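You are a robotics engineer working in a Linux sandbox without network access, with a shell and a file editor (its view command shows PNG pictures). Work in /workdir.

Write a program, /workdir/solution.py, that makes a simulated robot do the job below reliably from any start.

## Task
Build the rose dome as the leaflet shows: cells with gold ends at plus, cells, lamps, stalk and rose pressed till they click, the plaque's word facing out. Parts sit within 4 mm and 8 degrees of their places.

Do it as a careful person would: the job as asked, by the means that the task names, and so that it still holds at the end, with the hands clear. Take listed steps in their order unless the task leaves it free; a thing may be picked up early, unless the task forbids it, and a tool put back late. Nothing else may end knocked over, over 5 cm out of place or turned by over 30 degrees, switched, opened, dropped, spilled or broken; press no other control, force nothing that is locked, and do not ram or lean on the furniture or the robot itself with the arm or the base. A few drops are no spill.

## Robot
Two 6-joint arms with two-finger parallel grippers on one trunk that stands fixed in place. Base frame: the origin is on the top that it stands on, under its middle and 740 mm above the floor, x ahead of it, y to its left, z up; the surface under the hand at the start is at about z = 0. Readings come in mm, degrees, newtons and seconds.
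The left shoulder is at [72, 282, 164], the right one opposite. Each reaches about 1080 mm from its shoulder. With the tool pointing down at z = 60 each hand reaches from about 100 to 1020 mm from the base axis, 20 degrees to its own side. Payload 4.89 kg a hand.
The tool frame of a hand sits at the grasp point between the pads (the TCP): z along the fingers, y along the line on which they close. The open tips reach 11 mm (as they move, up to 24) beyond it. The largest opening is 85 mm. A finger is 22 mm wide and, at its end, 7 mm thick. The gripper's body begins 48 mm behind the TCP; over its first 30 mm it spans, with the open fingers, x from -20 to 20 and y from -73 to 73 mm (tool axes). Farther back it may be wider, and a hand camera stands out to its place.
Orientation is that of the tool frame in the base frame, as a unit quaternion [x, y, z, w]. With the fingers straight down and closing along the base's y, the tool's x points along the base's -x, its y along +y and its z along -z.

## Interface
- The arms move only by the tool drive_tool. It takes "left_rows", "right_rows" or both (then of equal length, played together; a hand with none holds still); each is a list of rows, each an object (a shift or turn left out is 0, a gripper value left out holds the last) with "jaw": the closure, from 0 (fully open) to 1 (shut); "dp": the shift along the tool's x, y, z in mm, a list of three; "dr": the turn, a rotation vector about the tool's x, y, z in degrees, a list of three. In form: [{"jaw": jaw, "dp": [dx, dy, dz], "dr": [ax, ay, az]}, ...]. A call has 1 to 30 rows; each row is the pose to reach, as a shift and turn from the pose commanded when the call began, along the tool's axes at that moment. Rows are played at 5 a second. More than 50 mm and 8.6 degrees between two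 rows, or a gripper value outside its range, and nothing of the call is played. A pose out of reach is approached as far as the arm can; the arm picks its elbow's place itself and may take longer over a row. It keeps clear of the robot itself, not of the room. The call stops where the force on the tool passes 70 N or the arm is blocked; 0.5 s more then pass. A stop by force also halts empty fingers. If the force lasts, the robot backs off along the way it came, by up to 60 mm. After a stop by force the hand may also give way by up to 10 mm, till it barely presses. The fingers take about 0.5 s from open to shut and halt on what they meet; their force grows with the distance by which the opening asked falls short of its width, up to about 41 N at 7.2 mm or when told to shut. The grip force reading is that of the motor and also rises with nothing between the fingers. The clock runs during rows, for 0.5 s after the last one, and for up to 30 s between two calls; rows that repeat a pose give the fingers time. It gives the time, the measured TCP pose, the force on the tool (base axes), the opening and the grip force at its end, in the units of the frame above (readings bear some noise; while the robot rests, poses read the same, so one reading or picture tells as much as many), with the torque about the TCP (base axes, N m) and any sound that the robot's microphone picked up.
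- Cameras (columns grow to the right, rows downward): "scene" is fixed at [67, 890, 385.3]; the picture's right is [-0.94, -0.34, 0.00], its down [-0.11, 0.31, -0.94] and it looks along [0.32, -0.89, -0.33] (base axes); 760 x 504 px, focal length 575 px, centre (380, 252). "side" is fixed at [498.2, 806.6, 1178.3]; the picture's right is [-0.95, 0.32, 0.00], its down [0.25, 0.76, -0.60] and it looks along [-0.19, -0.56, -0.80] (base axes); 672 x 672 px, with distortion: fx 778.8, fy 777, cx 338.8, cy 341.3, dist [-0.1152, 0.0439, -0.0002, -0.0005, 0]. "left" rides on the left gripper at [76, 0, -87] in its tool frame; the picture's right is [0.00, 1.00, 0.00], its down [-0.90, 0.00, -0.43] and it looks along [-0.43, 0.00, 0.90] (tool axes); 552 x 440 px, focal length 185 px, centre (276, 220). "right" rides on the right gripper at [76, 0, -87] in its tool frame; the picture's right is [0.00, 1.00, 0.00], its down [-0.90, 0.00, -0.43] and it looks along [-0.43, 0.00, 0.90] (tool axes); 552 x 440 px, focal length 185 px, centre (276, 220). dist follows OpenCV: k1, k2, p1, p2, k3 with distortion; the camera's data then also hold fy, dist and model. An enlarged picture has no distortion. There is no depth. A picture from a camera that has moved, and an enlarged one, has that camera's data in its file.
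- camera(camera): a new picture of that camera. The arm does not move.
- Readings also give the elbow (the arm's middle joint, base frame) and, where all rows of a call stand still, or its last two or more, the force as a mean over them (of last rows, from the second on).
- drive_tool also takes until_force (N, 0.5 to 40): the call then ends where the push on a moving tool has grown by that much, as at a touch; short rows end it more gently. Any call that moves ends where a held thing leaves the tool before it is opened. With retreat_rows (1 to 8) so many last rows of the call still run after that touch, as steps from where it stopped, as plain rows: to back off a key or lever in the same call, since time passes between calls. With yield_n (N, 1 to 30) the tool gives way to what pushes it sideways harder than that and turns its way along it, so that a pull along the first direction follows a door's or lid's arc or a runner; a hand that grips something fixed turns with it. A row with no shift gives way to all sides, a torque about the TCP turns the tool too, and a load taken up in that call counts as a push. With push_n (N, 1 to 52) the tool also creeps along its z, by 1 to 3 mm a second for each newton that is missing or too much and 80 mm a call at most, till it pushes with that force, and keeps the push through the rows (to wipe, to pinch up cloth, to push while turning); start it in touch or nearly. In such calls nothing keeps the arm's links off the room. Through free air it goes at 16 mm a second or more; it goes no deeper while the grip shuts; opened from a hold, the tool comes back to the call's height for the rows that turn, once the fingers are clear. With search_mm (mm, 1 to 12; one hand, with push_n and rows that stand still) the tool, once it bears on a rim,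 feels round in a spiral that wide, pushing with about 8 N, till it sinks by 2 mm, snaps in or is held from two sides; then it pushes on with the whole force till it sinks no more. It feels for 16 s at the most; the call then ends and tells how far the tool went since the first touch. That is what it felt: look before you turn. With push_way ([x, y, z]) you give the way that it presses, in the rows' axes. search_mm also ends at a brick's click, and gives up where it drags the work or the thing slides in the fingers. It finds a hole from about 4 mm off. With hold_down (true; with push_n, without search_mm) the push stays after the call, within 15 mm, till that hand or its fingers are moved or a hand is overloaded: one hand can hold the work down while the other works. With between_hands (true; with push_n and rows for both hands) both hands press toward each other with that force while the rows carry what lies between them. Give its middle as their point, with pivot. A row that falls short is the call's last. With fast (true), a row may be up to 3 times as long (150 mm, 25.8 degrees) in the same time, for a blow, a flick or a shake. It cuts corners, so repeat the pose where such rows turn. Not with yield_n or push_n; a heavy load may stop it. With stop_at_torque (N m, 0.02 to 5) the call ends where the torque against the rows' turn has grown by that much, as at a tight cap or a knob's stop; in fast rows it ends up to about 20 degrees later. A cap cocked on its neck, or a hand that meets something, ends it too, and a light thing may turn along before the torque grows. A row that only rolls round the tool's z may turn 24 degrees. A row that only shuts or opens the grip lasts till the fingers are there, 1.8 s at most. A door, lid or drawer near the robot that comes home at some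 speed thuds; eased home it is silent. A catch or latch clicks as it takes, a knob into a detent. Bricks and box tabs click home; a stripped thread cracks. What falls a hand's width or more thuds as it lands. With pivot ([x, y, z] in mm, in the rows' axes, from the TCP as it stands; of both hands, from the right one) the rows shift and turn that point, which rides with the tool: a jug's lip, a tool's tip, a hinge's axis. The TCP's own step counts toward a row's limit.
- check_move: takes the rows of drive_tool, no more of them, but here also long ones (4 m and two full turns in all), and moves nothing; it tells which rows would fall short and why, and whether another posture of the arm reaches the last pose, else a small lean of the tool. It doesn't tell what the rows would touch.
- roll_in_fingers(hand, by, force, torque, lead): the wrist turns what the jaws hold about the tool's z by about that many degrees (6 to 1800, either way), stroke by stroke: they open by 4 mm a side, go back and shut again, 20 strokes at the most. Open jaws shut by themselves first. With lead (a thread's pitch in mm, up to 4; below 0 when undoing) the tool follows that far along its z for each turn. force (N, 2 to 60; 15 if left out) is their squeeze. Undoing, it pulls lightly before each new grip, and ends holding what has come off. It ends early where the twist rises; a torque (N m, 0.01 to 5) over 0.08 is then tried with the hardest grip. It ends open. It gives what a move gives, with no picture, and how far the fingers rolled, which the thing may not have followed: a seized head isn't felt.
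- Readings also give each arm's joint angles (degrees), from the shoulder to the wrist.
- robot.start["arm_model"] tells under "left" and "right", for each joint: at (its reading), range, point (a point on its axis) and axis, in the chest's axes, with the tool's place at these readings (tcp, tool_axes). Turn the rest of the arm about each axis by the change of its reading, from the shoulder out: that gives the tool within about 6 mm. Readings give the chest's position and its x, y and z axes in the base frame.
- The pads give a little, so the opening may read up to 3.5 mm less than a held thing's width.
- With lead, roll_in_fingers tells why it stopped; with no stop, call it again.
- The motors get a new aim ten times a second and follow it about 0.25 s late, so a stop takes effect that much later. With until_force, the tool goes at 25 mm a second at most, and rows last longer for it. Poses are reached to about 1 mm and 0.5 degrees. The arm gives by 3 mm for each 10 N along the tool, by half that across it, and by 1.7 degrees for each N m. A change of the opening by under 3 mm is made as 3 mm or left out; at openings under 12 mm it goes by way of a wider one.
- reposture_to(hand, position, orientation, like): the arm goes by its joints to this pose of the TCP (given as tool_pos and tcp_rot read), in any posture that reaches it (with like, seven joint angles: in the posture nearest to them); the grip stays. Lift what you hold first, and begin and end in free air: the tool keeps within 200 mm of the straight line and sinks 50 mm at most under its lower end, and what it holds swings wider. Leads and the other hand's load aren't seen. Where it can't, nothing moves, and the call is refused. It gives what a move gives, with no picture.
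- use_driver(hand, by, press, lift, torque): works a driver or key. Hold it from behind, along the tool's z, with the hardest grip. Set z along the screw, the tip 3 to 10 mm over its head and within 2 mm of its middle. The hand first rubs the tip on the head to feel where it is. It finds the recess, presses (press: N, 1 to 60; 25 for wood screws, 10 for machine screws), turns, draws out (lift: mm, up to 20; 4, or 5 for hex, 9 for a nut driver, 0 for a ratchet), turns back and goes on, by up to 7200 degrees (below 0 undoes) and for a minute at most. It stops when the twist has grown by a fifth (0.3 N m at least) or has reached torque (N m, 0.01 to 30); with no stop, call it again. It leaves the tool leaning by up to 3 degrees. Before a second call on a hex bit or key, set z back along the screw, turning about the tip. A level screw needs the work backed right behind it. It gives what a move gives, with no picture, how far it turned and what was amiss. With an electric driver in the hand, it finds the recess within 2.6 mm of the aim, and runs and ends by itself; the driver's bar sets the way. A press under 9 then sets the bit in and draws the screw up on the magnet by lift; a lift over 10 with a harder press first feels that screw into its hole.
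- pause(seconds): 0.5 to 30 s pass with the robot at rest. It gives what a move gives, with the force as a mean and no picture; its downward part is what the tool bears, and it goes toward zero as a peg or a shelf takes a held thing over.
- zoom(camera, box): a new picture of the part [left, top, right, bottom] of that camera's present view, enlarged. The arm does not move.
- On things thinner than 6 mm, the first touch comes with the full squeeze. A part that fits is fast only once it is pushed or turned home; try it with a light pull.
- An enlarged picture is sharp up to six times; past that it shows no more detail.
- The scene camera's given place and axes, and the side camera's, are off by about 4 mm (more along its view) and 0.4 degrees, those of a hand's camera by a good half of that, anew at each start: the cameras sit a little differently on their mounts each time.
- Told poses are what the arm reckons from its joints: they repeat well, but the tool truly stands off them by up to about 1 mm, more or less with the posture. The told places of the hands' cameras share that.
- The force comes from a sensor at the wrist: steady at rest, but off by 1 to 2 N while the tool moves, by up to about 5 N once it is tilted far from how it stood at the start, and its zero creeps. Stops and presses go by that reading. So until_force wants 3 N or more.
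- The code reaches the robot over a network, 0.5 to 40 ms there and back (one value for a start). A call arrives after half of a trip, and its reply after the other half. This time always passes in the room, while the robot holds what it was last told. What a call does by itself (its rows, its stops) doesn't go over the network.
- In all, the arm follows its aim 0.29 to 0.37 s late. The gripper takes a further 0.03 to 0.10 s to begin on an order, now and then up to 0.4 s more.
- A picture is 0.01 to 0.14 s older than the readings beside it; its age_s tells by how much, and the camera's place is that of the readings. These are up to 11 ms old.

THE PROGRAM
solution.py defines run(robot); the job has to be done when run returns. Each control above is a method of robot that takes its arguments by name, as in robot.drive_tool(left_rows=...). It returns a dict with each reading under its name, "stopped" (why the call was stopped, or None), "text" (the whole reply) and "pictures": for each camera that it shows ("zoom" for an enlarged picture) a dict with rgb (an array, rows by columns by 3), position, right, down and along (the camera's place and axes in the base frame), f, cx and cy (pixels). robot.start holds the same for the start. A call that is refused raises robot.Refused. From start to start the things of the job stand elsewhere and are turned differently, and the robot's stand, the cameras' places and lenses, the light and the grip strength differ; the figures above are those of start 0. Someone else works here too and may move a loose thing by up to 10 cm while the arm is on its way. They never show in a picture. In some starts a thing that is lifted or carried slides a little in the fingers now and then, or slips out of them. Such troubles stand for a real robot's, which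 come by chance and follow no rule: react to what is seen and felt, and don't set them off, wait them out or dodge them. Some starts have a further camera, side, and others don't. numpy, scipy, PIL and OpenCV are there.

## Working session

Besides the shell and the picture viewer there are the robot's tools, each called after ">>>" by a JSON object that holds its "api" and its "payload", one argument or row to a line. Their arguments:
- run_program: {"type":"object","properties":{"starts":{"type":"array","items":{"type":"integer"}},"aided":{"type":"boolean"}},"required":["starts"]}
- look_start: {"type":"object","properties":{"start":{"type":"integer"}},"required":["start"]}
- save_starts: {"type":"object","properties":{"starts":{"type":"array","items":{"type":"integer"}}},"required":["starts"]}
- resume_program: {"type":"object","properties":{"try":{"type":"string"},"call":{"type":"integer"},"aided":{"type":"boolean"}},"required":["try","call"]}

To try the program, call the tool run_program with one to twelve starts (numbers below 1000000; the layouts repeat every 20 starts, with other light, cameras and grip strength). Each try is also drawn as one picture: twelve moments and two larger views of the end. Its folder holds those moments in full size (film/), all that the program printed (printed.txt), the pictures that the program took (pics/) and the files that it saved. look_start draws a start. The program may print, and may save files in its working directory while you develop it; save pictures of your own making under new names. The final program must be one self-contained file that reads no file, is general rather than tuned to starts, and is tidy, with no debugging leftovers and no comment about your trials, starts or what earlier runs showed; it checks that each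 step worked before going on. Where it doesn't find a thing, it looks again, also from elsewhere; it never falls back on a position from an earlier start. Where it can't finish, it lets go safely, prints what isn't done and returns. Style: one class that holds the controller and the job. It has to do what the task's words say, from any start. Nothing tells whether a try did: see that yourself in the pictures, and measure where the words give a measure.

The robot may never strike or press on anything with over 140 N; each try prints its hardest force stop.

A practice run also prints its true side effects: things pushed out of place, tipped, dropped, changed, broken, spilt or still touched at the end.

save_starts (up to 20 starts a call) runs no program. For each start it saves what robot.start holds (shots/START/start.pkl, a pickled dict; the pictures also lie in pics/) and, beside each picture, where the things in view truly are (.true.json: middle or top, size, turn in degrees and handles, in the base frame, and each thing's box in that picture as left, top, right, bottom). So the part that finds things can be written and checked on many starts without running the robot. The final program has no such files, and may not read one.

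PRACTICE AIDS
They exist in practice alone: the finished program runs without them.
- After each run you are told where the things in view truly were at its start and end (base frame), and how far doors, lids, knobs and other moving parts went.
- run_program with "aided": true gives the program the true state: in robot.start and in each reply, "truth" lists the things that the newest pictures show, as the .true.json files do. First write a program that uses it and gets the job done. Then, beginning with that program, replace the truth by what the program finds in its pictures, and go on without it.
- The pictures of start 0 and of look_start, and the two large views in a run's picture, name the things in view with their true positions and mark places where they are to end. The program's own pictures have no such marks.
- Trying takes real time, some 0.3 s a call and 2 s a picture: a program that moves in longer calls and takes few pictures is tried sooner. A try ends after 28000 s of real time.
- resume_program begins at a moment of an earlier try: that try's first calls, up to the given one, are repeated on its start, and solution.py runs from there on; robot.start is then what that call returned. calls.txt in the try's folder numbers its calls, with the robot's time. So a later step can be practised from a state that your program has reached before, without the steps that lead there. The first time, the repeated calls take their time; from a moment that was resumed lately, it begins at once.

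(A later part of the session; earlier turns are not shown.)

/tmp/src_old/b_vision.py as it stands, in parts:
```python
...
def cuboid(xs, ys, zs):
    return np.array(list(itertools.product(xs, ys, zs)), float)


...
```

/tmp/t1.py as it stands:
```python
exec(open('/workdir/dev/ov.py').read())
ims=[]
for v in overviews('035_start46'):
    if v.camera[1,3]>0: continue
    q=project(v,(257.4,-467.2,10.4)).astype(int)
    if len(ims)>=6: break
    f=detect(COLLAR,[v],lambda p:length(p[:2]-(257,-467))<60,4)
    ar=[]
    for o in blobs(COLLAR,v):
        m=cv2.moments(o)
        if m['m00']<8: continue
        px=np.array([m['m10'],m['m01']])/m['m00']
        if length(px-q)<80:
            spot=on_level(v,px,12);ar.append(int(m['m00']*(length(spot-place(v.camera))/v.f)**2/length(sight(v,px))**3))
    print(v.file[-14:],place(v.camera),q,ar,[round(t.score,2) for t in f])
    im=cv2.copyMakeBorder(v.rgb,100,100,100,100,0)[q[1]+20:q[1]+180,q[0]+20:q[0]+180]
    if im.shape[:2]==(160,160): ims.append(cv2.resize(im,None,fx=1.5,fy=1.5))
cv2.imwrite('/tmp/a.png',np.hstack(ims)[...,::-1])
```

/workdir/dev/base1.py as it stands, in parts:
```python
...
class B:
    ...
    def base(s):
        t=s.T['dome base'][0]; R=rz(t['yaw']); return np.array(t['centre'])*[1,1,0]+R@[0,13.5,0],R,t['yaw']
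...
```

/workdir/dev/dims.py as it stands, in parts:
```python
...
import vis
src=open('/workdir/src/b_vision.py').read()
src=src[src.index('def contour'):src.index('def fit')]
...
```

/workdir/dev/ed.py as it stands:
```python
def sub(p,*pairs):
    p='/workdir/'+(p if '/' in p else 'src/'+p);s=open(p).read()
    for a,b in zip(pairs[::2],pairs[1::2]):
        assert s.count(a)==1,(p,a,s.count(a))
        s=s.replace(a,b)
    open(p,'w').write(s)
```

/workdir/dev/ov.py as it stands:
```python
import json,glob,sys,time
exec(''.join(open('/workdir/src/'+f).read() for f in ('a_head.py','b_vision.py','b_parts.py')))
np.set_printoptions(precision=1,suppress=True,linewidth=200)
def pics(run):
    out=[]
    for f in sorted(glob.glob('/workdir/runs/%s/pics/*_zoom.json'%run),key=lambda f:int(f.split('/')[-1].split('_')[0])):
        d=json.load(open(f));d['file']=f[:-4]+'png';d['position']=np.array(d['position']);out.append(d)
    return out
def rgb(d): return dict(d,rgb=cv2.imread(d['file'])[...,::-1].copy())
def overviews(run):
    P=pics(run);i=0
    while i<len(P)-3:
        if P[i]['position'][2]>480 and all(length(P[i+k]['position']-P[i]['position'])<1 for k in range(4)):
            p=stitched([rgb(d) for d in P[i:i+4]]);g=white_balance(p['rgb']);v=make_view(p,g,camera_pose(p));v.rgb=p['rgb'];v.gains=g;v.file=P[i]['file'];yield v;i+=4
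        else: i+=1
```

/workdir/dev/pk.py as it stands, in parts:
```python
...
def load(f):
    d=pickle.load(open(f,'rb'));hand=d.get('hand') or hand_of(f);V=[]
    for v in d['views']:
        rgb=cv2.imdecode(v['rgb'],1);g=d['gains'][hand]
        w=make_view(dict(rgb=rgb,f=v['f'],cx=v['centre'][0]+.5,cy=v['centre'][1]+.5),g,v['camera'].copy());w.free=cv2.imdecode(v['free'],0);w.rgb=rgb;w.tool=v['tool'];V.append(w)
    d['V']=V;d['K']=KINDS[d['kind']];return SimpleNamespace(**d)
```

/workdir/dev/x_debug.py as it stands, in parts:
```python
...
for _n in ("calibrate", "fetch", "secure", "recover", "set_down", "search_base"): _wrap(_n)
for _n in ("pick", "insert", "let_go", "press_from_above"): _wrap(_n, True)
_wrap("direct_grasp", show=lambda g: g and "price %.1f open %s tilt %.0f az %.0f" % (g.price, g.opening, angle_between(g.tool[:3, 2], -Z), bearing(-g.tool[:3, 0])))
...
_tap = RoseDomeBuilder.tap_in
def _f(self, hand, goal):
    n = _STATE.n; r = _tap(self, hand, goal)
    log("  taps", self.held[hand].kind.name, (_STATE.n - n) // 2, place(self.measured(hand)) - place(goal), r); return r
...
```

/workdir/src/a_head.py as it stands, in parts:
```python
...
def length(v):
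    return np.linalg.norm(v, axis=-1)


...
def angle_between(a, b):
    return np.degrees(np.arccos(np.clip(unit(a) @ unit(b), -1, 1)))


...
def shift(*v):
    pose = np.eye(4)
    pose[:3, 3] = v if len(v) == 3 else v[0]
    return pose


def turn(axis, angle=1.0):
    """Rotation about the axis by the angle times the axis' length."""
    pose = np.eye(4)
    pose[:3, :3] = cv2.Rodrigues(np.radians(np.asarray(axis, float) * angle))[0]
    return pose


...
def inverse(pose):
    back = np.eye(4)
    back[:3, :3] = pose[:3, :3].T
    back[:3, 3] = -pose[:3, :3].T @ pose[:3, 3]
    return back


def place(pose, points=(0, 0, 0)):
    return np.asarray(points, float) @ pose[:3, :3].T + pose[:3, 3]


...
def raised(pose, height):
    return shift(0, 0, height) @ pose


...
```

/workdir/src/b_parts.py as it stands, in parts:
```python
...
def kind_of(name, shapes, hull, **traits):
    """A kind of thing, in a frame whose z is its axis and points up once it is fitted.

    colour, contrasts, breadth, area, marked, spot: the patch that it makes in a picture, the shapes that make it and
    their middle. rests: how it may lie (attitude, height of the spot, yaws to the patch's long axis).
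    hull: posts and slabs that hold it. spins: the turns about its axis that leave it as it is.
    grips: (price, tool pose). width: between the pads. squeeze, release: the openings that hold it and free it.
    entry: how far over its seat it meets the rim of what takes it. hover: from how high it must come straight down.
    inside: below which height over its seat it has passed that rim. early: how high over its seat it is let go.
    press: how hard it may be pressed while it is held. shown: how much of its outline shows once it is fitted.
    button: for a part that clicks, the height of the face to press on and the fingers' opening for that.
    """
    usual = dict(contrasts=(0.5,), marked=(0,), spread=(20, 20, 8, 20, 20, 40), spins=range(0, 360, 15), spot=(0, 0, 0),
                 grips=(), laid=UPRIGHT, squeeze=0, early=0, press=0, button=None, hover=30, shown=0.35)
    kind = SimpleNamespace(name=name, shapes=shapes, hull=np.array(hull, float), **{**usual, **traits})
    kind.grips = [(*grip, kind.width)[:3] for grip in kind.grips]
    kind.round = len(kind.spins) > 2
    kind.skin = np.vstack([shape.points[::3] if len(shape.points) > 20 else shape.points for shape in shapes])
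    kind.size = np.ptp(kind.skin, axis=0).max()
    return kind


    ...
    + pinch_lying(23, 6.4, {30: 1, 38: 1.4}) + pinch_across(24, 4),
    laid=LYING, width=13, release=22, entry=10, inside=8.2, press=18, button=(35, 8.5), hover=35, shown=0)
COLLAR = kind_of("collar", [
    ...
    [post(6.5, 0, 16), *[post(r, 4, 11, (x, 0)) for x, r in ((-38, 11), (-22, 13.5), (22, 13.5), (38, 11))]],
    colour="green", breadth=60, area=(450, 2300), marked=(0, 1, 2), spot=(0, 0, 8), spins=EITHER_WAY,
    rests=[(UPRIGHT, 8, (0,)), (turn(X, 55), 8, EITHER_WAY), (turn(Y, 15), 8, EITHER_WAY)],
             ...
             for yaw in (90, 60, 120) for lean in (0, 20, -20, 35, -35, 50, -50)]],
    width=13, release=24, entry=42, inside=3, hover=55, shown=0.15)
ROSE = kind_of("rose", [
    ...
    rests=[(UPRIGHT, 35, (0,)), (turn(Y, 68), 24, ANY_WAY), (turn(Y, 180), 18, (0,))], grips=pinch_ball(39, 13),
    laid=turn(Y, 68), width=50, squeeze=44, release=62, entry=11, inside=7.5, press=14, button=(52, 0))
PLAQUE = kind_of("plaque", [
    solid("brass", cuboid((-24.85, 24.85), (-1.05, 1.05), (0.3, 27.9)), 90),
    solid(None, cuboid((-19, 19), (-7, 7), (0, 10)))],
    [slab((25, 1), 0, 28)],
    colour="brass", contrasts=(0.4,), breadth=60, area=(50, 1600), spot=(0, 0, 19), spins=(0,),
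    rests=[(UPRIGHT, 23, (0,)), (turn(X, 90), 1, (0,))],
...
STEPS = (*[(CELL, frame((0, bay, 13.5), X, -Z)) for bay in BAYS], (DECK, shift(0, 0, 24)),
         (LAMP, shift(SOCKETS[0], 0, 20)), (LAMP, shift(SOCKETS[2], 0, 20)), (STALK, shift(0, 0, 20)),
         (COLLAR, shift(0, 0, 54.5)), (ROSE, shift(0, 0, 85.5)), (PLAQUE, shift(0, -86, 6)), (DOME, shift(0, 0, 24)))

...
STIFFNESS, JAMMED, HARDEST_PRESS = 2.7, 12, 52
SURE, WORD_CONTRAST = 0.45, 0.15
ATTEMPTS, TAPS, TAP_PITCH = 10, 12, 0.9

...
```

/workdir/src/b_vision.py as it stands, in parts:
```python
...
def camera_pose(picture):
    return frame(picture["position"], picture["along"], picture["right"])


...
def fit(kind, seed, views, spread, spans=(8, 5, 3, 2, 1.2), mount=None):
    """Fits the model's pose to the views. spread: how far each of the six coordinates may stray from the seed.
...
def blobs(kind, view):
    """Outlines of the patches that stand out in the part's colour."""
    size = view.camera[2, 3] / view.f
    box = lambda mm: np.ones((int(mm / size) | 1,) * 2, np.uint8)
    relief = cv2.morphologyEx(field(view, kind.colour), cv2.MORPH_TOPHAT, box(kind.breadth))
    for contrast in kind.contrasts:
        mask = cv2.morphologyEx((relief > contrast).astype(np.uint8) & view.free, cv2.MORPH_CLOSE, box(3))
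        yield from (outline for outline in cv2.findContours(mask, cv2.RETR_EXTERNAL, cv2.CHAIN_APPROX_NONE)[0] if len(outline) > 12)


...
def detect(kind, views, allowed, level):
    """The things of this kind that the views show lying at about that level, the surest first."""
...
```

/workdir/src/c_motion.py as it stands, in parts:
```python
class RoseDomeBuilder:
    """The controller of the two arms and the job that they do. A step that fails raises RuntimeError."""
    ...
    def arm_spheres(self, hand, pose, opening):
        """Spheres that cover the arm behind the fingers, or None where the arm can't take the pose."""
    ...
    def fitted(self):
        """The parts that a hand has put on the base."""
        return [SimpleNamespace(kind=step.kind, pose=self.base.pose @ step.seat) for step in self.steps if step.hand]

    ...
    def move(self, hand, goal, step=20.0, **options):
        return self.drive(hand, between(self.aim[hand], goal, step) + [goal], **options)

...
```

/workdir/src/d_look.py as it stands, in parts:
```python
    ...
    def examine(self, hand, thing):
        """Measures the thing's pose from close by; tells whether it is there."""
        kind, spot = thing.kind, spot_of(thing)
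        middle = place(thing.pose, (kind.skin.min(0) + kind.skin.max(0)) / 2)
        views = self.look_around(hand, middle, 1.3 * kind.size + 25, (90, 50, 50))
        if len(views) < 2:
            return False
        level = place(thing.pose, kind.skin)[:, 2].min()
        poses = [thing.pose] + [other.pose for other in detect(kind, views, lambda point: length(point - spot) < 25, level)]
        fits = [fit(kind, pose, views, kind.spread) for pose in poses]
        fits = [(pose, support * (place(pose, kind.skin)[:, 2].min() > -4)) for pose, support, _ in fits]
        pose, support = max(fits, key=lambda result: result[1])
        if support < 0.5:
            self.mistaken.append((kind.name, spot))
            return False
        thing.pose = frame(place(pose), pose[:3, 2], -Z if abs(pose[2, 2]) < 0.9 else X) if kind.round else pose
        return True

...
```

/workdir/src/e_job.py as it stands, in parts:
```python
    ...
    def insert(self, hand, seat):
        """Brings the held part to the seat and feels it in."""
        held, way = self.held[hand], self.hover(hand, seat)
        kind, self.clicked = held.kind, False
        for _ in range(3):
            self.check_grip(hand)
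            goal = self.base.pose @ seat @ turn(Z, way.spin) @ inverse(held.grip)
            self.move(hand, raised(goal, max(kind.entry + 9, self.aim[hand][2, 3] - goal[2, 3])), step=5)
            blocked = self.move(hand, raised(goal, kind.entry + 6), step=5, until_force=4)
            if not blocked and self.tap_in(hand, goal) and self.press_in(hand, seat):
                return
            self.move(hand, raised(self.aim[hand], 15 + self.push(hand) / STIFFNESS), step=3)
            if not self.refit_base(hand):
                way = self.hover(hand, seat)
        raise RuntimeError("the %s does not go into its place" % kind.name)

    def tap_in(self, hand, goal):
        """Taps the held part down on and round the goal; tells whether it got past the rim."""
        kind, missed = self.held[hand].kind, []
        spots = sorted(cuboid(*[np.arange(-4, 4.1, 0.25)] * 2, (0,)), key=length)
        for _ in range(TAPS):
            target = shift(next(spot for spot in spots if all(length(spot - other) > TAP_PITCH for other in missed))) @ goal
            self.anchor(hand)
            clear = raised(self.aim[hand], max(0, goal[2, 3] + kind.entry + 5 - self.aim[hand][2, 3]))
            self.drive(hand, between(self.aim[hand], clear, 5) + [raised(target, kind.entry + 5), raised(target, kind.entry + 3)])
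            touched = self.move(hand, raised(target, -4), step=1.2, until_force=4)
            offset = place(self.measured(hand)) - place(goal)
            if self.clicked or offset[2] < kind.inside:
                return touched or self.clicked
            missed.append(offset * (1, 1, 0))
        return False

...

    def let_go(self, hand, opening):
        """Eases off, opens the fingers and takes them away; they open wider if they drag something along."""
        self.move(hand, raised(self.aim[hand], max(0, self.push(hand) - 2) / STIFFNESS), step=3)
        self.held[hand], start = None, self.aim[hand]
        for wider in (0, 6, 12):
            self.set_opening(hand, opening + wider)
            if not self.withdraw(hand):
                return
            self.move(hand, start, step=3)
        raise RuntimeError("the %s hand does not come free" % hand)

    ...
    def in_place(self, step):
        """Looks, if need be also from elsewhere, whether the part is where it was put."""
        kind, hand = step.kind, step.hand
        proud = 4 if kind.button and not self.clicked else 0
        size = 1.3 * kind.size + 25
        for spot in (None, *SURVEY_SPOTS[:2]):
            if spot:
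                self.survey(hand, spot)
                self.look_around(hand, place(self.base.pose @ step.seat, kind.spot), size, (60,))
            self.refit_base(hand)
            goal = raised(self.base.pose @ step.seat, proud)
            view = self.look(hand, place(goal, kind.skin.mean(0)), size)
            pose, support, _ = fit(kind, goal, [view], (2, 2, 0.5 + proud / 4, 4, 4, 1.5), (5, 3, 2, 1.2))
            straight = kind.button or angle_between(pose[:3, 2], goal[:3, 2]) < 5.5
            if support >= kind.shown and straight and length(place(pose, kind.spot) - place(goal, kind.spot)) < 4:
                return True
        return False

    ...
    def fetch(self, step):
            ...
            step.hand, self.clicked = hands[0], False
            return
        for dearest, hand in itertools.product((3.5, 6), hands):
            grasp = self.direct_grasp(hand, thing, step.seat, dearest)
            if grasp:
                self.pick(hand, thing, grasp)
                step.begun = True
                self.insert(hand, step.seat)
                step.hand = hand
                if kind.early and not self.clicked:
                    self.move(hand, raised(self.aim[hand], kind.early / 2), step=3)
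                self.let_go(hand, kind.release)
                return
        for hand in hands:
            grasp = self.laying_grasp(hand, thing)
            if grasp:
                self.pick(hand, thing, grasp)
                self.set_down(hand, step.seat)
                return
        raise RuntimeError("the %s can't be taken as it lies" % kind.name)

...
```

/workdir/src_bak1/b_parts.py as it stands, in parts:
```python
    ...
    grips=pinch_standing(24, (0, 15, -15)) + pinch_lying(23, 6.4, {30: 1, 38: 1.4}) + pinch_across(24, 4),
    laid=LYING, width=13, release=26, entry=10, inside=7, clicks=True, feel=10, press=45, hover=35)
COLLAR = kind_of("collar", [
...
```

View /tmp/a.png

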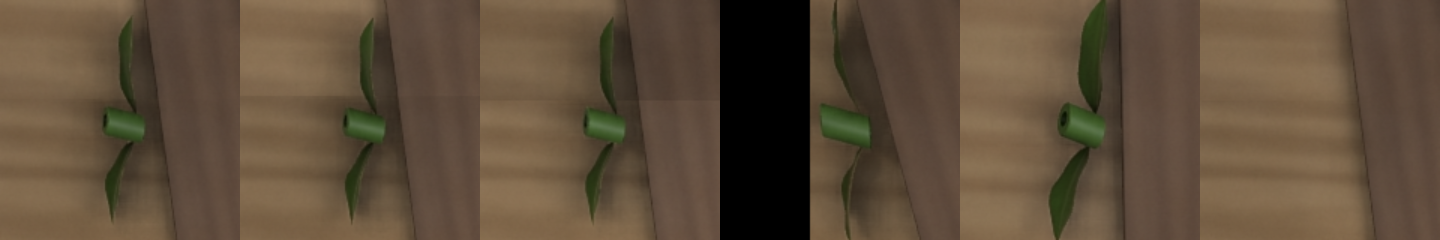

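```bash
cd /workdir; cp -r src src_bak2; cat dev/ed.py; cat > /tmp/e.py <<'E'
import sys; sys.path.insert(0,'/workdir/dev')
from ed import sub
sub('src/b_vision.py','& view.free, cv2.MORPH_CLOSE, box(3))','& view.free, cv2.MORPH_CLOSE, box(kind.bridge))')
sub('src/b_parts.py',
'''    colour, contrasts, breadth, area, marked, spot: the patch that it makes in a picture, the shapes that make it and
    their middle. rests''','''    colour, contrasts, breadth, bridge, area, marked, spot: the patch that it makes in a picture, the gaps in that,
    the shapes that make it and their middle. rests''',
'''    press: how hard it may be pressed while it is held. shown: how much of its outline shows once it is fitted.
''','''    play: how far off it may be and still get past the rim. press: how hard it may be pressed while it is held.
''',
'usual = dict(contrasts=(0.5,), marked','usual = dict(contrasts=(0.5,), bridge=3, marked',
'hover=30, shown=0.35)','hover=30, play=0.7)',
', hover=35, shown=0)',', hover=35)',
'breadth=60, area=(450, 2300)','breadth=60, bridge=8, area=(300, 2300)',
'hover=55, shown=0.15)','hover=55, play=1.3)',
'inside=7.5, press=14,','inside=7.5, play=1.3, press=14,',
'(PLAQUE, shift(0, -86, 6))','(PLAQUE, shift(0, -86, 6) @ turn(X, -2.5))',
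'SURE, WORD_CONTRAST = 0.45, 0.15','SURE, SHOWN, WORD_CONTRAST = 0.45, 0.36, 0.15',
'ATTEMPTS, TAPS, TAP_PITCH = 10, 12, 0.9','ATTEMPTS, TAPS = 10, 14\nTAP_SPOTS = cuboid(*[np.arange(-5, 5.1, 0.25)] * 2, (0,))')
sub('src/d_look.py',
'''        if len(views) < 2:
            return False
        level = place(thing.pose, kind.skin)[:, 2].min()
        poses = [thing.pose] + [other.pose for other in detect(kind, views, lambda point: length(point - spot) < 25, level)]
        fits = [fit(kind, pose, views, kind.spread) for pose in poses]
        fits = [(pose, support * (place(pose, kind.skin)[:, 2].min() > -4)) for pose, support, _ in fits]
        pose, support = max(fits, key=lambda result: result[1])
''','''        pose, support = thing.pose, 0
        if len(views) > 1:
            level = place(thing.pose, kind.skin)[:, 2].min()
            others = detect(kind, views, lambda point: length(point - spot) < 25, level)
            fits = [fit(kind, other.pose, views, kind.spread) for other in (thing, *others)]
            pose, support = max(((pose, support * (place(pose, kind.skin)[:, 2].min() > -4)) for pose, support, _ in fits),
                                key=lambda result: result[1])
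''')
sub('src/e_job.py',
'''        kind, self.clicked = held.kind, False
        for _ in range(3):''','''        kind, self.clicked = held.kind, False
        odds = (1 + (length(TAP_SPOTS) / 1.5) ** 2) ** -2
        for _ in range(3):''',
'self.tap_in(hand, goal) and','self.tap_in(hand, goal, odds) and',
'''    def tap_in(self, hand, goal):
        """Taps the held part down on and round the goal; tells whether it got past the rim."""
        kind, missed = self.held[hand].kind, []
        spots = sorted(cuboid(*[np.arange(-4, 4.1, 0.25)] * 2, (0,)), key=length)
        for _ in range(TAPS):
            target = shift(next(spot for spot in spots if all(length(spot - other) > TAP_PITCH for other in missed))) @ goal
''','''    def tap_in(self, hand, goal, odds):
        """Taps the held part down round the goal, where the odds are best; tells whether it got past the rim."""
        kind = self.held[hand].kind
        hits = lambda spot: 0.9 * np.exp(-(length((TAP_SPOTS - spot)[:, :2]) / kind.play) ** 4)
        for _ in range(TAPS):
            target = shift(max(TAP_SPOTS, key=lambda spot: hits(spot) @ odds)) @ goal
''',
'''            missed.append(offset * (1, 1, 0))
''','''            odds *= 1 - hits(offset)
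''',
'''            straight = kind.button or angle_between(pose[:3, 2], goal[:3, 2]) < 5.5
            if support >= kind.shown and straight and length''','''            straight = angle_between(pose[:3, 2], goal[:3, 2]) < (18 if kind.button else 8)
            if support > SHOWN and straight and length''',
'''                step.hand = hand
                if kind.early and not self.clicked:
                    self.move(hand, raised(self.aim[hand], kind.early / 2), step=3)
                self.let_go(hand, kind.release)
''','''                step.hand = hand
                self.leave(hand)
''',
'''    def let_go(self, hand, opening):''','''    def leave(self, hand):
        """Lets go of the part in its place. The plaque is first leant on the back of its slot, or it may topple."""
        kind = self.held[hand].kind
        if kind is PLAQUE:
            self.move(hand, shift(1.4 * self.base.pose[:3, 1]) @ self.aim[hand], step=0.7)
        if kind.early and not self.clicked:
            self.move(hand, raised(self.aim[hand], kind.early / 2), step=3)
        self.let_go(hand, kind.release)

    def let_go(self, hand, opening):''')
sub('dev/x_debug.py','def _f(self, hand, goal):','def _f(self, hand, goal, *a):','_tap(self, hand, goal)','_tap(self, hand, goal, *a)','for _n in ("pick", "insert", "let_go",','for _n in ("pick", "insert", "leave", "let_go",')
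E
python3 /tmp/e.py; python3 /tmp/t1.py; python3 - <<'E'
exec(open('/workdir/dev/ov.py').read())
print(STEPS[8][1][:3,2]*100)
E
./mk.sh x_debug.py
```

```text
def sub(p,*pairs):
    p='/workdir/'+(p if '/' in p else 'src/'+p);s=open(p).read()
    for a,b in zip(pairs[::2],pairs[1::2]):
        assert s.count(a)==1,(p,a,s.count(a))
        s=s.replace(a,b)
    open(p,'w').write(s)
s/010_zoom.png [ 264.4 -270.2  536.6] [275 448] [529] [np.float64(0.63)]
s/360_zoom.png [ 263.8 -270.6  537. ] [281 450] [543] [np.float64(0.63)]
s/436_zoom.png [ 264.4 -269.9  537.4] [279 447] [546] [np.float64(0.66)]
s/464_zoom.png [ 325.2 -120.3  507.2] [ 20 346] [16, 217, 19] []
s/492_zoom.png [ 324.3 -400.5  507.4] [449 347] [805] [np.float64(0.72)]
s/553_zoom.png [ 265.  -270.6  536.5] [279 447] [] []
[ 0.   4.4 99.9]
1540 solution.py
```

>>> {"api": "run_program", "payload": {
  "starts": [60,61,62,63,65,68],
  "aided": true
}}

```text
start 60: the program ran to its end; ended at 714 s after 576 calls; force stops 0; side effects: none; picture: runs/041_start60/film.png
truly, at the start (base frame, mm): dome base middle [279.0, 19.0, 15.0], turned -63.0 degrees; moss deck middle [434.0, 261.0, 16.0], turned -2.0 degrees; rose leaf collar middle [355.0, -336.0, 17.0], turned -135.0 degrees; brass plaque middle [255.0, -270.0, 22.0], turned -90.0 degrees; clear dome middle [494.0, -249.0, 88.0], turned -31.0 degrees; battery cell middle [212.0, 399.0, 15.0], turned -81.0 degrees; battery cell middle [226.0, 310.0, 15.0], turned -81.0 degrees; lamp plug middle [342.0, 391.0, 15.0], turned 46.0 degrees; lamp plug middle [354.0, 335.0, 15.0], turned 91.0 degrees; rose stalk middle [335.0, -155.0, 48.0], turned -90.0 degrees; velvet rose head middle [224.0, -167.0, 35.0], turned 142.0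 degrees; rose dome leaflet middle [629.0, 70.0, 133.0], turned -90.0 degrees; rose dome trimmings board middle [360.0, -230.0, 11.0], turned -90.0 degrees; rose dome parts board middle [327.0, 371.0, 10.0], turned -81.0 degrees
truly, at the end (base frame, mm): dome base middle [280.0, 20.0, 15.0], turned -63.0 degrees; moss deck middle [292.0, 25.0, 33.0], turned -63.0 degrees; rose leaf collar middle [291.0, 26.0, 63.0], turned -63.0 degrees; brass plaque middle [216.0, -14.0, 20.0], turned -63.0 degrees; clear dome middle [292.0, 26.0, 104.0], turned 11.0 degrees; battery cell middle [267.0, 13.0, 14.0], turned -62.0 degrees; battery cell middle [316.0, 39.0, 14.0], turned -63.0 degrees; lamp plug middle [308.0, -6.0, 35.0], turned 23.0 degrees; lamp plug middle [275.0, 58.0, 35.0], turned 56.0 degrees; rose stalk middle [292.0, 26.0, 57.0], turned -79.0 degrees; velvet rose head middle [291.0, 26.0, 110.0], turned 155.0 degrees
The rose dome is built.

start 61: the program ran to its end; ended at 897 s after 717 calls; force stops 0; side effects: none; picture: runs/041_start61/film.png
truly, at the start (base frame, mm): dome base middle [354.0, 51.0, 15.0], turned 114.0 degrees; moss deck middle [514.0, 370.0, 17.0], turned -87.0 degrees; rose leaf collar middle [343.0, -262.0, 17.0], turned -92.0 degrees; brass plaque middle [263.0, -265.0, 22.0], turned -92.0 degrees; clear dome middle [471.0, -268.0, 88.0], turned -132.0 degrees; battery cell middle [256.0, 410.0, 15.0], turned -96.0 degrees; battery cell middle [246.0, 320.0, 15.0], turned -96.0 degrees; lamp plug middle [356.0, 414.0, 15.0], turned -137.0 degrees; lamp plug middle [337.0, 262.0, 15.0], turned 119.0 degrees; rose stalk middle [346.0, -152.0, 48.0], turned -92.0 degrees; velvet rose head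 middle [126.0, -207.0, 27.0], turned -137.0 degrees; rose dome leaflet middle [640.0, 66.0, 133.0], turned -89.0 degrees; rose dome parts board middle [359.0, 353.0, 10.0], turned -96.0 degrees; rose dome trimmings board middle [369.0, -228.0, 11.0], turned -92.0 degrees
truly, at the end (base frame, mm): dome base middle [355.0, 51.0, 15.0], turned 115.0 degrees; moss deck middle [343.0, 46.0, 33.0], turned 114.0 degrees; rose leaf collar middle [342.0, 45.0, 63.0], turned -66.0 degrees; brass plaque middle [263.0, -265.0, 22.0], turned -92.0 degrees; clear dome middle [471.0, -268.0, 88.0], turned -132.0 degrees; battery cell middle [368.0, 57.0, 13.0], turned 115.0 degrees; battery cell middle [317.0, 34.0, 14.0], turned 114.0 degrees; lamp plug middle [328.0, 78.0, 35.0], turned 71.0 degrees; lamp plug middle [358.0, 13.0, 35.0], turned 21.0 degrees; rose stalk middle [343.0, 45.0, 57.0], turned -85.0 degrees; velvet rose head middle [126.0, -207.0, 27.0], turned -137.0 degrees
Trying again: the right hand was stopped: stopped in row 4 (right hand): the arm was blocked (forearm on something outside); the commanded pose is now the measured one
Trying again: the right hand was stopped: stopped in row 4 (right hand): the arm was blocked (forearm on something outside); the commanded pose is now the measured one
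Trying again: the right hand was stopped: stopped in row 5 (right hand): the arm was blocked; the commanded pose is now the measured one
Trying again: the right hand was stopped: stopped in row 4 (right hand): the arm was blocked (forearm on something outside); the commanded pose is now the measured one
Trying again: the right hand was stopped: stopped in row 4 (right hand): the arm was blocked (forearm on something outside); the commanded pose is now the measured one
Trying again: the right hand was stopped: stopped in row 4 (right hand): the arm was blocked (forearm on something outside); the commanded pose is now the measured one
Trying again: the right hand was stopped: stopped in row 4 (right hand): the arm was blocked; the commanded pose is now the measured one
Trying again: the right hand was stopped: stopped in row 4 (right hand): the arm was blocked (forearm on something outside); the commanded pose is now the measured one
Trying again: the right hand was stopped: stopped in row 5 (right hand): the arm was blocked (forearm on something outside); the commanded pose is now the measured one
Trying again: the right hand was stopped: stopped in row 4 (right hand): the arm was blocked (forearm on something outside); the commanded pose is now the measured one
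Giving up: the rose could not be fitted
Not fitted: rose, plaque, dome

start 62: the program ran to its end; ended at 901 s after 673 calls; force stops 0; side effects: none; picture: runs/041_start62/film.png
truly, at the start (base frame, mm): dome base middle [279.0, 108.0, 15.0], turned -100.0 degrees; moss deck middle [503.0, 457.0, 17.0], turned 136.0 degrees; rose leaf collar middle [317.0, -308.0, 9.0], turned -179.0 degrees; brass plaque middle [255.0, -220.0, 22.0], turned -90.0 degrees; clear dome middle [432.0, -133.0, 88.0], turned 170.0 degrees; battery cell middle [263.0, 428.0, 15.0], turned -90.0 degrees; battery cell middle [263.0, 338.0, 15.0], turned -90.0 degrees; lamp plug middle [402.0, 527.0, 7.0], turned 110.0 degrees; lamp plug middle [455.0, 241.0, 7.0], turned -178.0 degrees; rose stalk middle [335.0, -105.0, 48.0], turned -90.0 degrees; velvet rose head middle [118.0, -61.0, 27.0], turned 104.0 degrees; rose dome leaflet middle [636.0, 57.0, 133.0], turned -90.0 degrees; rose dome trimmings board middle [360.0, -180.0, 11.0], turned -90.0 degrees; rose dome parts board middle [372.0, 383.0, 10.0], turned -90.0 degrees
truly, at the end (base frame, mm): dome base middle [279.0, 108.0, 15.0], turned -100.0 degrees; moss deck middle [293.0, 105.0, 33.0], turned 80.0 degrees; rose leaf collar middle [292.0, 105.0, 63.0], turned -100.0 degrees; brass plaque middle [209.0, 119.0, 20.0], turned -100.0 degrees; clear dome middle [293.0, 106.0, 104.0], turned -155.0 degrees; battery cell middle [265.0, 110.0, 13.0], turned -99.0 degrees; battery cell middle [320.0, 101.0, 14.0], turned -100.0 degrees; lamp plug middle [286.0, 70.0, 36.0], turned -39.0 degrees; lamp plug middle [299.0, 141.0, 35.0], turned 6.0 degrees; rose stalk middle [293.0, 105.0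, 57.0], turned -54.0 degrees; velvet rose head middle [293.0, 105.0, 111.0], turned 94.0 degrees
Trying again: the left hand was stopped: stopped in row 15 (left hand): the held thing left the tool; the commanded pose is now the measured one
The rose dome is built.

start 63: the program ran to its end; ended at 927 s after 700 calls; force stops 0; side effects: none; picture: runs/041_start63/film.png
truly, at the start (base frame, mm): dome base middle [265.0, 89.0, 15.0], turned 36.0 degrees; moss deck middle [431.0, 309.0, 17.0], turned -177.0 degrees; rose leaf collar middle [291.0, -288.0, 17.0], turned -99.0 degrees; brass plaque middle [255.0, -270.0, 22.0], turned -90.0 degrees; clear dome middle [434.0, -309.0, 88.0], turned 9.0 degrees; battery cell middle [246.0, 443.0, 15.0], turned -100.0 degrees; battery cell middle [231.0, 354.0, 15.0], turned -100.0 degrees; lamp plug middle [294.0, 465.0, 15.0], turned 38.0 degrees; lamp plug middle [359.0, 393.0, 15.0], turned 66.0 degrees; rose stalk middle [335.0, -155.0, 48.0], turned -90.0 degrees; velvet rose head middle [182.0, -210.0, 27.0], turned -63.0 degrees; rose dome leaflet middle [632.0, -10.0, 133.0], turned -88.0 degrees; rose dome parts board middle [346.0, 380.0, 10.0], turned -100.0 degrees; rose dome trimmings board middle [360.0, -230.0, 11.0], turned -90.0 degrees
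truly, at the end (base frame, mm): dome base middle [263.0, 90.0, 15.0], turned 36.0 degrees; moss deck middle [256.0, 101.0, 33.0], turned -144.0 degrees; rose leaf collar middle [256.0, 101.0, 63.0], turned -143.0 degrees; brass plaque middle [306.0, 32.0, 20.0], turned 36.0 degrees; clear dome middle [256.0, 101.0, 104.0], turned 60.0 degrees; battery cell middle [272.0, 79.0, 13.0], turned 36.0 degrees; battery cell middle [239.0, 124.0, 14.0], turned 36.0 degrees; lamp plug middle [285.0, 122.0, 35.0], turned 163.0 degrees; lamp plug middle [226.0, 80.0, 35.0], turned 69.0 degrees; rose stalk middle [256.0, 101.0, 57.0], turned -73.0 degrees; velvet rose head middle [255.0, 101.0, 111.0], turned -42.0 degrees
Trying again: the right hand was stopped: stopped in row 14 (right hand): the held thing left the tool; the commanded pose is now the measured one
Trying again: the fingers met something on their way to the lamp
The rose dome is built.

start 65: the program ran to its end; ended at 815 s after 635 calls; force stops 0; side effects: none; picture: runs/041_start65/film.png
truly, at the start (base frame, mm): dome base middle [326.0, -58.0, 15.0], turned 113.0 degrees; moss deck middle [414.0, 320.0, 17.0], turned -6.0 degrees; rose leaf collar middle [285.0, -365.0, 17.0], turned -90.0 degrees; brass plaque middle [205.0, -370.0, 22.0], turned -90.0 degrees; clear dome middle [450.0, -379.0, 88.0], turned 6.0 degrees; battery cell middle [208.0, 281.0, 15.0], turned -92.0 degrees; battery cell middle [204.0, 191.0, 15.0], turned -92.0 degrees; lamp plug middle [398.0, 151.0, 15.0], turned -47.0 degrees; lamp plug middle [246.0, 333.0, 15.0], turned 66.0 degrees; rose stalk middle [285.0, -255.0, 48.0], turned -90.0 degrees; velvet rose head middle [103.0, -229.0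, 27.0], turned 83.0 degrees; rose dome leaflet middle [585.0, -45.0, 133.0], turned -90.0 degrees; rose dome parts board middle [314.0, 231.0, 10.0], turned -92.0 degrees; rose dome trimmings board middle [310.0, -330.0, 11.0], turned -90.0 degrees
truly, at the end (base frame, mm): dome base middle [324.0, -59.0, 15.0], turned 113.0 degrees; moss deck middle [312.0, -65.0, 33.0], turned -67.0 degrees; rose leaf collar middle [312.0, -65.0, 63.0], turned -67.0 degrees; brass plaque middle [390.0, -31.0, 20.0], turned 113.0 degrees; clear dome middle [312.0, -64.0, 104.0], turned 59.0 degrees; battery cell middle [337.0, -54.0, 14.0], turned 114.0 degrees; battery cell middle [286.0, -75.0, 14.0], turned 112.0 degrees; lamp plug middle [326.0, -98.0, 35.0], turned 26.0 degrees; lamp plug middle [298.0, -31.0, 36.0], turned 46.0 degrees; rose stalk middle [311.0, -65.0, 57.0], turned -67.0 degrees; velvet rose head middle [311.0, -65.0, 111.0], turned 46.0 degrees
Trying again: the lamp is no longer where it was
Trying again: the right hand was stopped: out of reach
The rose dome is built.

start 68: the program ran to its end; ended at 991 s after 750 calls; force stops 0; side effects: none; picture: runs/041_start68/film.png
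truly, at the start (base frame, mm): dome base middle [371.0, 34.0, 15.0], turned -151.0 degrees; moss deck middle [400.0, 458.0, 17.0], turned -98.0 degrees; rose leaf collar middle [285.0, -358.0, 17.0], turned 36.0 degrees; brass plaque middle [250.0, -288.0, 22.0], turned -84.0 degrees; clear dome middle [426.0, -187.0, 88.0], turned 79.0 degrees; battery cell middle [252.0, 410.0, 15.0], turned -98.0 degrees; battery cell middle [239.0, 321.0, 15.0], turned -98.0 degrees; lamp plug middle [341.0, 254.0, 15.0], turned 84.0 degrees; lamp plug middle [324.0, 196.0, 7.0], turned -170.0 degrees; rose stalk middle [318.0, -165.0, 48.0], turned -84.0 degrees; velvet rose head middle [201.0, -204.0, 35.0], turned -177.0 degrees; rose dome leaflet middle [635.0, 55.0, 133.0], turned -90.0 degrees; rose dome trimmings board middle [350.0, -237.0, 11.0], turned -84.0 degrees; rose dome parts board middle [353.0, 349.0, 10.0], turned -98.0 degrees
truly, at the end (base frame, mm): dome base middle [372.0, 34.0, 15.0], turned -151.0 degrees; moss deck middle [379.0, 22.0, 33.0], turned -152.0 degrees; rose leaf collar middle [285.0, -358.0, 17.0], turned 36.0 degrees; brass plaque middle [250.0, -288.0, 22.0], turned -84.0 degrees; clear dome middle [426.0, -187.0, 88.0], turned 79.0 degrees; battery cell middle [365.0, 47.0, 14.0], turned -151.0 degrees; battery cell middle [392.0, -2.0, 13.0], turned -152.0 degrees; lamp plug middle [410.0, 40.0, 35.0], turned 15.0 degrees; lamp plug middle [427.0, 50.0, 35.0], turned -43.0 degrees; rose stalk middle [318.0, -165.0, 48.0], turned -84.0 degrees; velvet rose head middle [201.0, -204.0, 35.0], turned -177.0 degrees
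Trying again: the left hand was stopped: stopped in row 8 (left hand): the held thing left the tool; the commanded pose is now the measured one
Trying again: the left hand was stopped: stopped in row 5 (left hand): the held thing left the tool; the commanded pose is now the measured one
Trying again: the right hand was stopped: stopped in row 3 (right hand): the held thing left the tool; the commanded pose is now the measured one
Trying again: the lamp is not where it seemed to be
Trying again: the lamp is not where it seemed to be
Trying again: the lamp is not where it seemed to be
Trying again: the lamp is not where it seemed to be
Trying again: the lamp is not where it seemed to be
Trying again: the lamp is not where it seemed to be
Trying again: the lamp is not where it seemed to be
Trying again: the lamp is not where it seemed to be
Trying again: the lamp is not where it seemed to be
Trying again: the lamp is not where it seemed to be
Giving up: the lamp could not be fitted
Not fitted: lamp, stalk, collar, rose, plaque, dome
```

```bash
cd /workdir; grep -n -A14 "fetch rose" runs/041_start61/log.txt | head -34 | cut -c1-200; echo; grep -h "plaque" runs/041_start6[0235]/log.txt | grep "in_place" | cut -c1-170; grep -h "  taps" runs/041*/log.txt | awk '$3>2' | cut -c1-100; grep -h in_place runs/041*/log.txt | awk '$5<0.55' | cut -c1-150
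```

```text
427:#545 t710 r638 fetch rose
428-#551 t715 r643 update_things right 
429-  -> dome[ 471 -268  158]0.61 rose[ 126 -207   38]0.78 plaque[ 553 -261    4]0.48
430-    check: right row 11: the arm would meet the robot's body; short by 1.0 mm and 5.0 degree
431-    #560 r [ 117.  -205.   164.6] F [ 0.9 -0.4  0.4] w 85.2 0.0  stopped in row 4 (right hand): the arm was blocked (forearm on something outside); the commanded pose is now the measured one
432-  !! fetch the right hand was stopped: stopped in row 4 (right hand): the arm was blocked (forearm on something outside); the commanded pose is now the measured one
433-#560 t725 r650 recover rose
434-    #562 r [ 116.9 -193.7  171.9] F [ 0.5 -0.4  0.1] w 85.2 0.0  stopped in row 4 (right hand): the arm was blocked (forearm on something outside); the commanded pose is now the measured one
435:#562 t729 r652 fetch rose
436-#568 t733 r655 update_things right 
437-  -> dome[ 471 -267  158]0.61 rose[ 126 -207   38]0.81 plaque[ 263 -264   27]0.60
438-    check: right row 11: the arm would meet the robot's body; short by 1.0 mm and 6.0 degree
439-    #577 r [ 117.2 -192.7  173.9] F [ 0.6 -0.3  0.4] w 85.2 0.0  stopped in row 4 (right hand): the arm was blocked (forearm on something outside); the commanded pose is now the measured one
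440-  !! fetch the right hand was stopped: stopped in row 4 (right hand): the arm was blocked (forearm on something outside); the commanded pose is now the measured one
441-#577 t744 r663 recover rose
442:#579 t748 r665 fetch rose
443-#585 t752 r669 update_things right 
444-  -> dome[ 472 -267  158]0.60 rose[ 127 -207   38]0.78 plaque[ 263 -264   27]0.86
445-    check: right row 11: the arm would meet the robot's body; short by 1.0 mm and 5.0 degree
446-    #594 r [ 118.  -192.9  175.3] F [ 0.4 -0.3  0.6] w 85.2 0.1  stopped in row 5 (right hand): the arm was blocked; the commanded pose is now the measured one
447-  !! fetch the right hand was stopped: stopped in row 5 (right hand): the arm was blocked; the commanded pose is now the measured one
448-#594 t763 r676 recover rose
449:#596 t766 r678 fetch rose
450-#602 t770 r681 update_things right 
451-  -> dome[ 472 -267  158]0.62 rose[ 127 -206   38]0.78 plaque[ 263 -264   27]0.77
452-    check: right row 11: the arm would meet the robot's body; short by 1.0 mm and 5.0 degree
453-    #611 r [ 116.6 -205.   166.3] F [0.7 0.  0.5] w 85.2 0.1  stopped in row 4 (right hand): the arm was blocked (forearm on something outside); the commanded pose is now the measured one
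454-  !! fetch the right hand was stopped: stopped in row 4 (right hand): the arm was blocked (forearm on something outside); the commanded pose is now the measured one
455-#611 t780 r688 recover rose
456-    #613 r [ 117.6 -193.2  175.3] F [ 0.8 -0.9  0.2] w 85.2 0.0  stopped in row 4 (right hand): the arm was blocked (forearm on something outside); the commanded pose is now the measured one
457:#613 t784 r690 fetch rose
458-#619 t787 r693 update_things right 
459-  -> dome[ 472 -268  158]0.60 rose[ 126 -207   38]0.77 plaque[ 263 -265   27]0.81
460-    check: right row 11: the arm would meet the robot's body; short by 1.0 mm and 6.0 degree

  #525 in_place plaque sup 0.95 moved [ 0.6 -0.1  0.1] [-2.1  0.4 -0.1] [216.2 -14.2  20.2] err [ 0.2 -0.2  0.2] tilt 4.6/3 dyaw 0.3
  #629 in_place plaque sup 0.78 moved [0.1 1.2 0. ] [ 3.3  0.5 -0.3] [208.  119.2  20.2] err [-1.   0.2  0.2] tilt 1.0/5 dyaw 0.2
  #657 in_place plaque sup 0.79 moved [-0.3  0.   0. ] [-0.5  0.8  1.2] [305.7  32.1  19.6] err [-0.3  0.1 -0.4] tilt 3.1/4 dyaw 1.8
  #592 in_place plaque sup 0.85 moved [1. 1. 0.] [ 3.1 -0.4  0.2] [390.1 -30.9  19.9] err [ 0.1  0.1 -0.1] tilt 0.7/3 dyaw -0.1
  taps dome 5 [-0.3 -0.7  0.5] True
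  taps lamp 4 [-0.3 -0.1  7.8] True
  taps collar 9 [ 2.3  1.1 -0.7] True
  #436 in_place lamp sup 0.42 moved [-1.5  0.7  0.4] [ 3.3 -0.1  0. ] [327.9  77.6  34.6] err [-0.1 -0.4 -0.4] tilt 3.3/2
```

View /workdir/runs/041_start61/film.png

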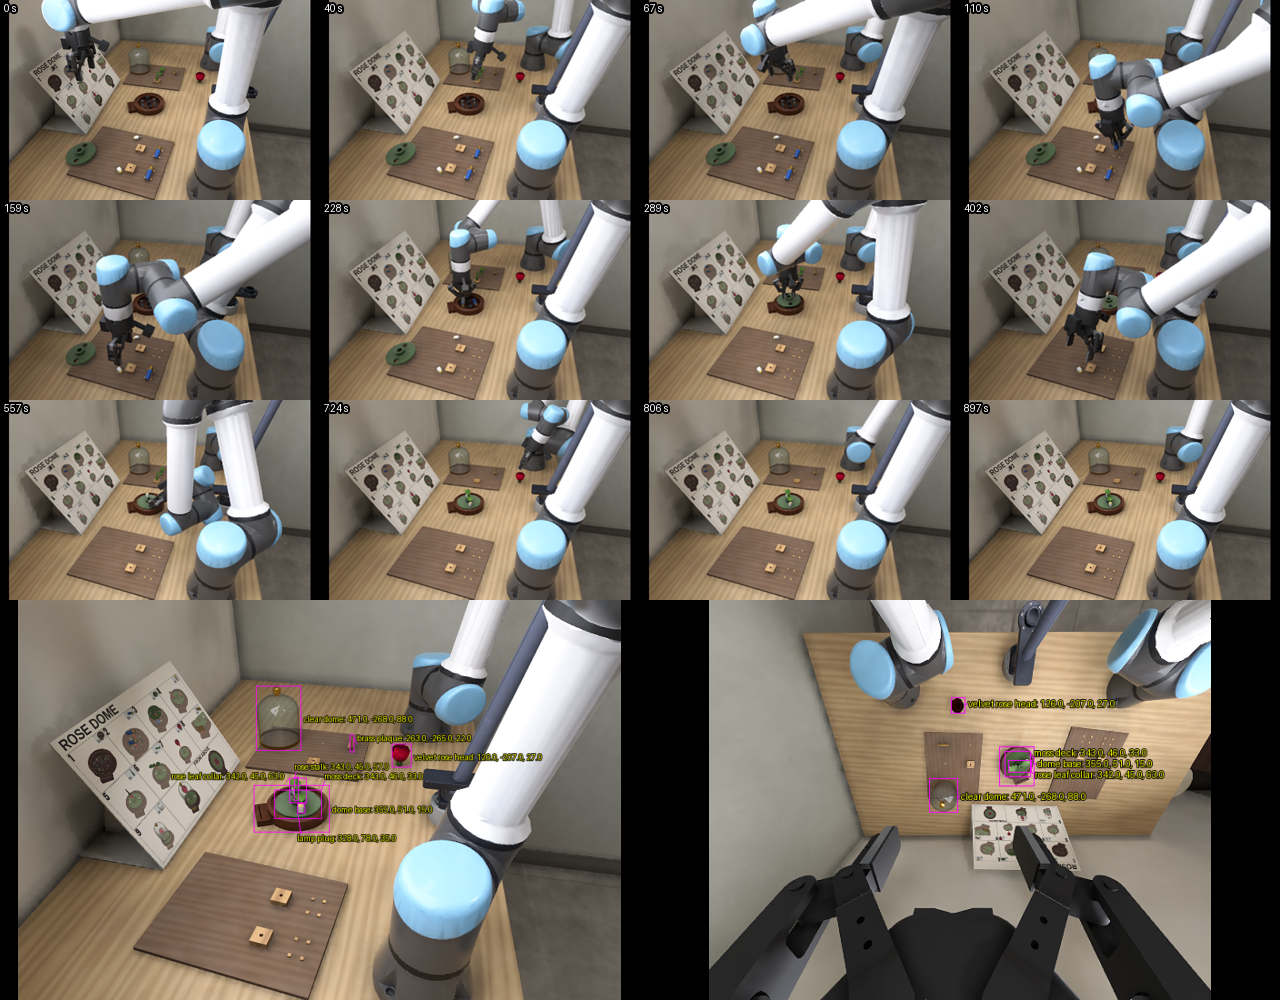

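```bash
cd /workdir; sed -n 552,562p runs/041_start61/calls.txt | cut -c1-200; ls runs/041_start61 | grep -v "^[vks]0"; ls runs/041_start61/film; python3 - <<'E'
import cv2,numpy as np
a=cv2.imread('start0/pics/000_scene.png');b=cv2.imread('start0/pics/000_side.png')
print(a.shape,b.shape)
cv2.imwrite('/tmp/a.png',np.hstack([cv2.copyMakeBorder(a,0,168,0,0,0),b]))
E
```

```text
552 715.6 s check_move
553 719.7 s drive_tool
554 719.7 s zoom
555 719.8 s check_move
556 723.9 s drive_tool
557 723.9 s zoom
558 724.0 s check_move
559 724.2 s check_move
560 725.4 s drive_tool
561 726.9 s drive_tool
562 728.9 s drive_tool
calls.txt
film
film.png
log.txt
pics
printed.txt
solution.py
00_0s.png
01_40s.png
02_67s.png
03_110s.png
04_159s.png
05_228s.png
06_289s.png
07_402s.png
08_557s.png
09_724s.png
10_806s.png
11_897s.png
(504, 760, 3) (672, 672, 3)
```

View /tmp/a.png

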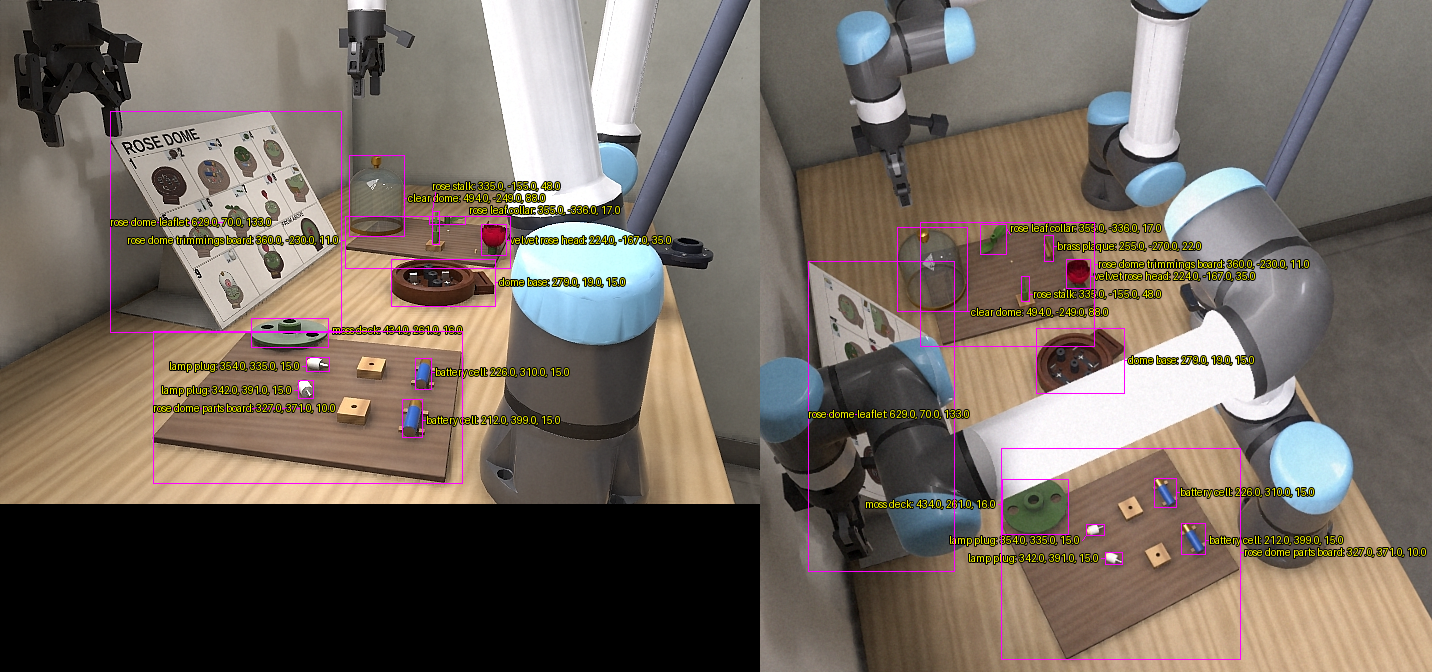

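```bash
cd /workdir; cat > /tmp/t2.py <<'E'
exec(open('/workdir/dev/ov.py').read())
exec(open('/workdir/src/c_motion.py').read())
import pickle
st=pickle.load(open(sorted(glob.glob('/workdir/shots/*/start.pkl'))[0],'rb'))
b=RoseDomeBuilder(SimpleNamespace(start=st,Refused=Exception))
P=pics('041_start61')
for d in P:
    n=int(d['file'].split('/')[-1].split('_')[0])
    tool=camera_pose(d)@inverse(b.mount['right'])
    if length(place(tool)-(126,-207,38))<220 and n<560:
        s=b.arm_spheres('right',tool,85)
        print(n,place(tool),tool[:3,2]*10,'elbow',None if s is None else s[0,:3],'wrist',None if s is None else s[7,:3])
print(b.arm['right'])
E
python3 /tmp/t2.py | head; ls shots | tr '\n' ' '; python3 -c "
import json;d=json.load(open('/workdir/shots/1/pics/000_side.true.json'));print([ (t['name'],t.get('centre') or t.get('top'),t.get('size')) for t in (d if isinstance(d,list) else d['things']) if 'dome' not in t['name']][:20])"
```

```text
namespace(foot=array([  59.9, -420.1,  164. ]), offset=np.float64(133.99169), upper=np.float64(425.0491428053393), fore=np.float64(392.0094035591475), wrist=np.float64(100.03475), tool=np.float64(242.04651), roll_limit=171.0)
0 1 10 11 12 13 14 15 16 17 18 19 2 3 4 5 6 7 8 9 [('moss deck', [514.0, 370.0, 17.0], [104.0, 106.0, 18.0]), ('rose leaf collar', [343.0, -262.0, 17.0], [96.0, 26.0, 17.0]), ('battery cell', [256.0, 410.0, 15.0], [50.0, 14.0, 14.0]), ('battery cell', [246.0, 320.0, 15.0], [50.0, 14.0, 14.0]), ('lamp plug', [356.0, 414.0, 15.0], [14.0, 14.0, 29.0]), ('lamp plug', [337.0, 262.0, 15.0], [14.0, 14.0, 29.0]), ('rose stalk', [346.0, -152.0, 48.0], [13.0, 13.0, 76.0]), ('velvet rose head', [126.0, -207.0, 27.0], [50.0, 49.0, 53.0])]
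```

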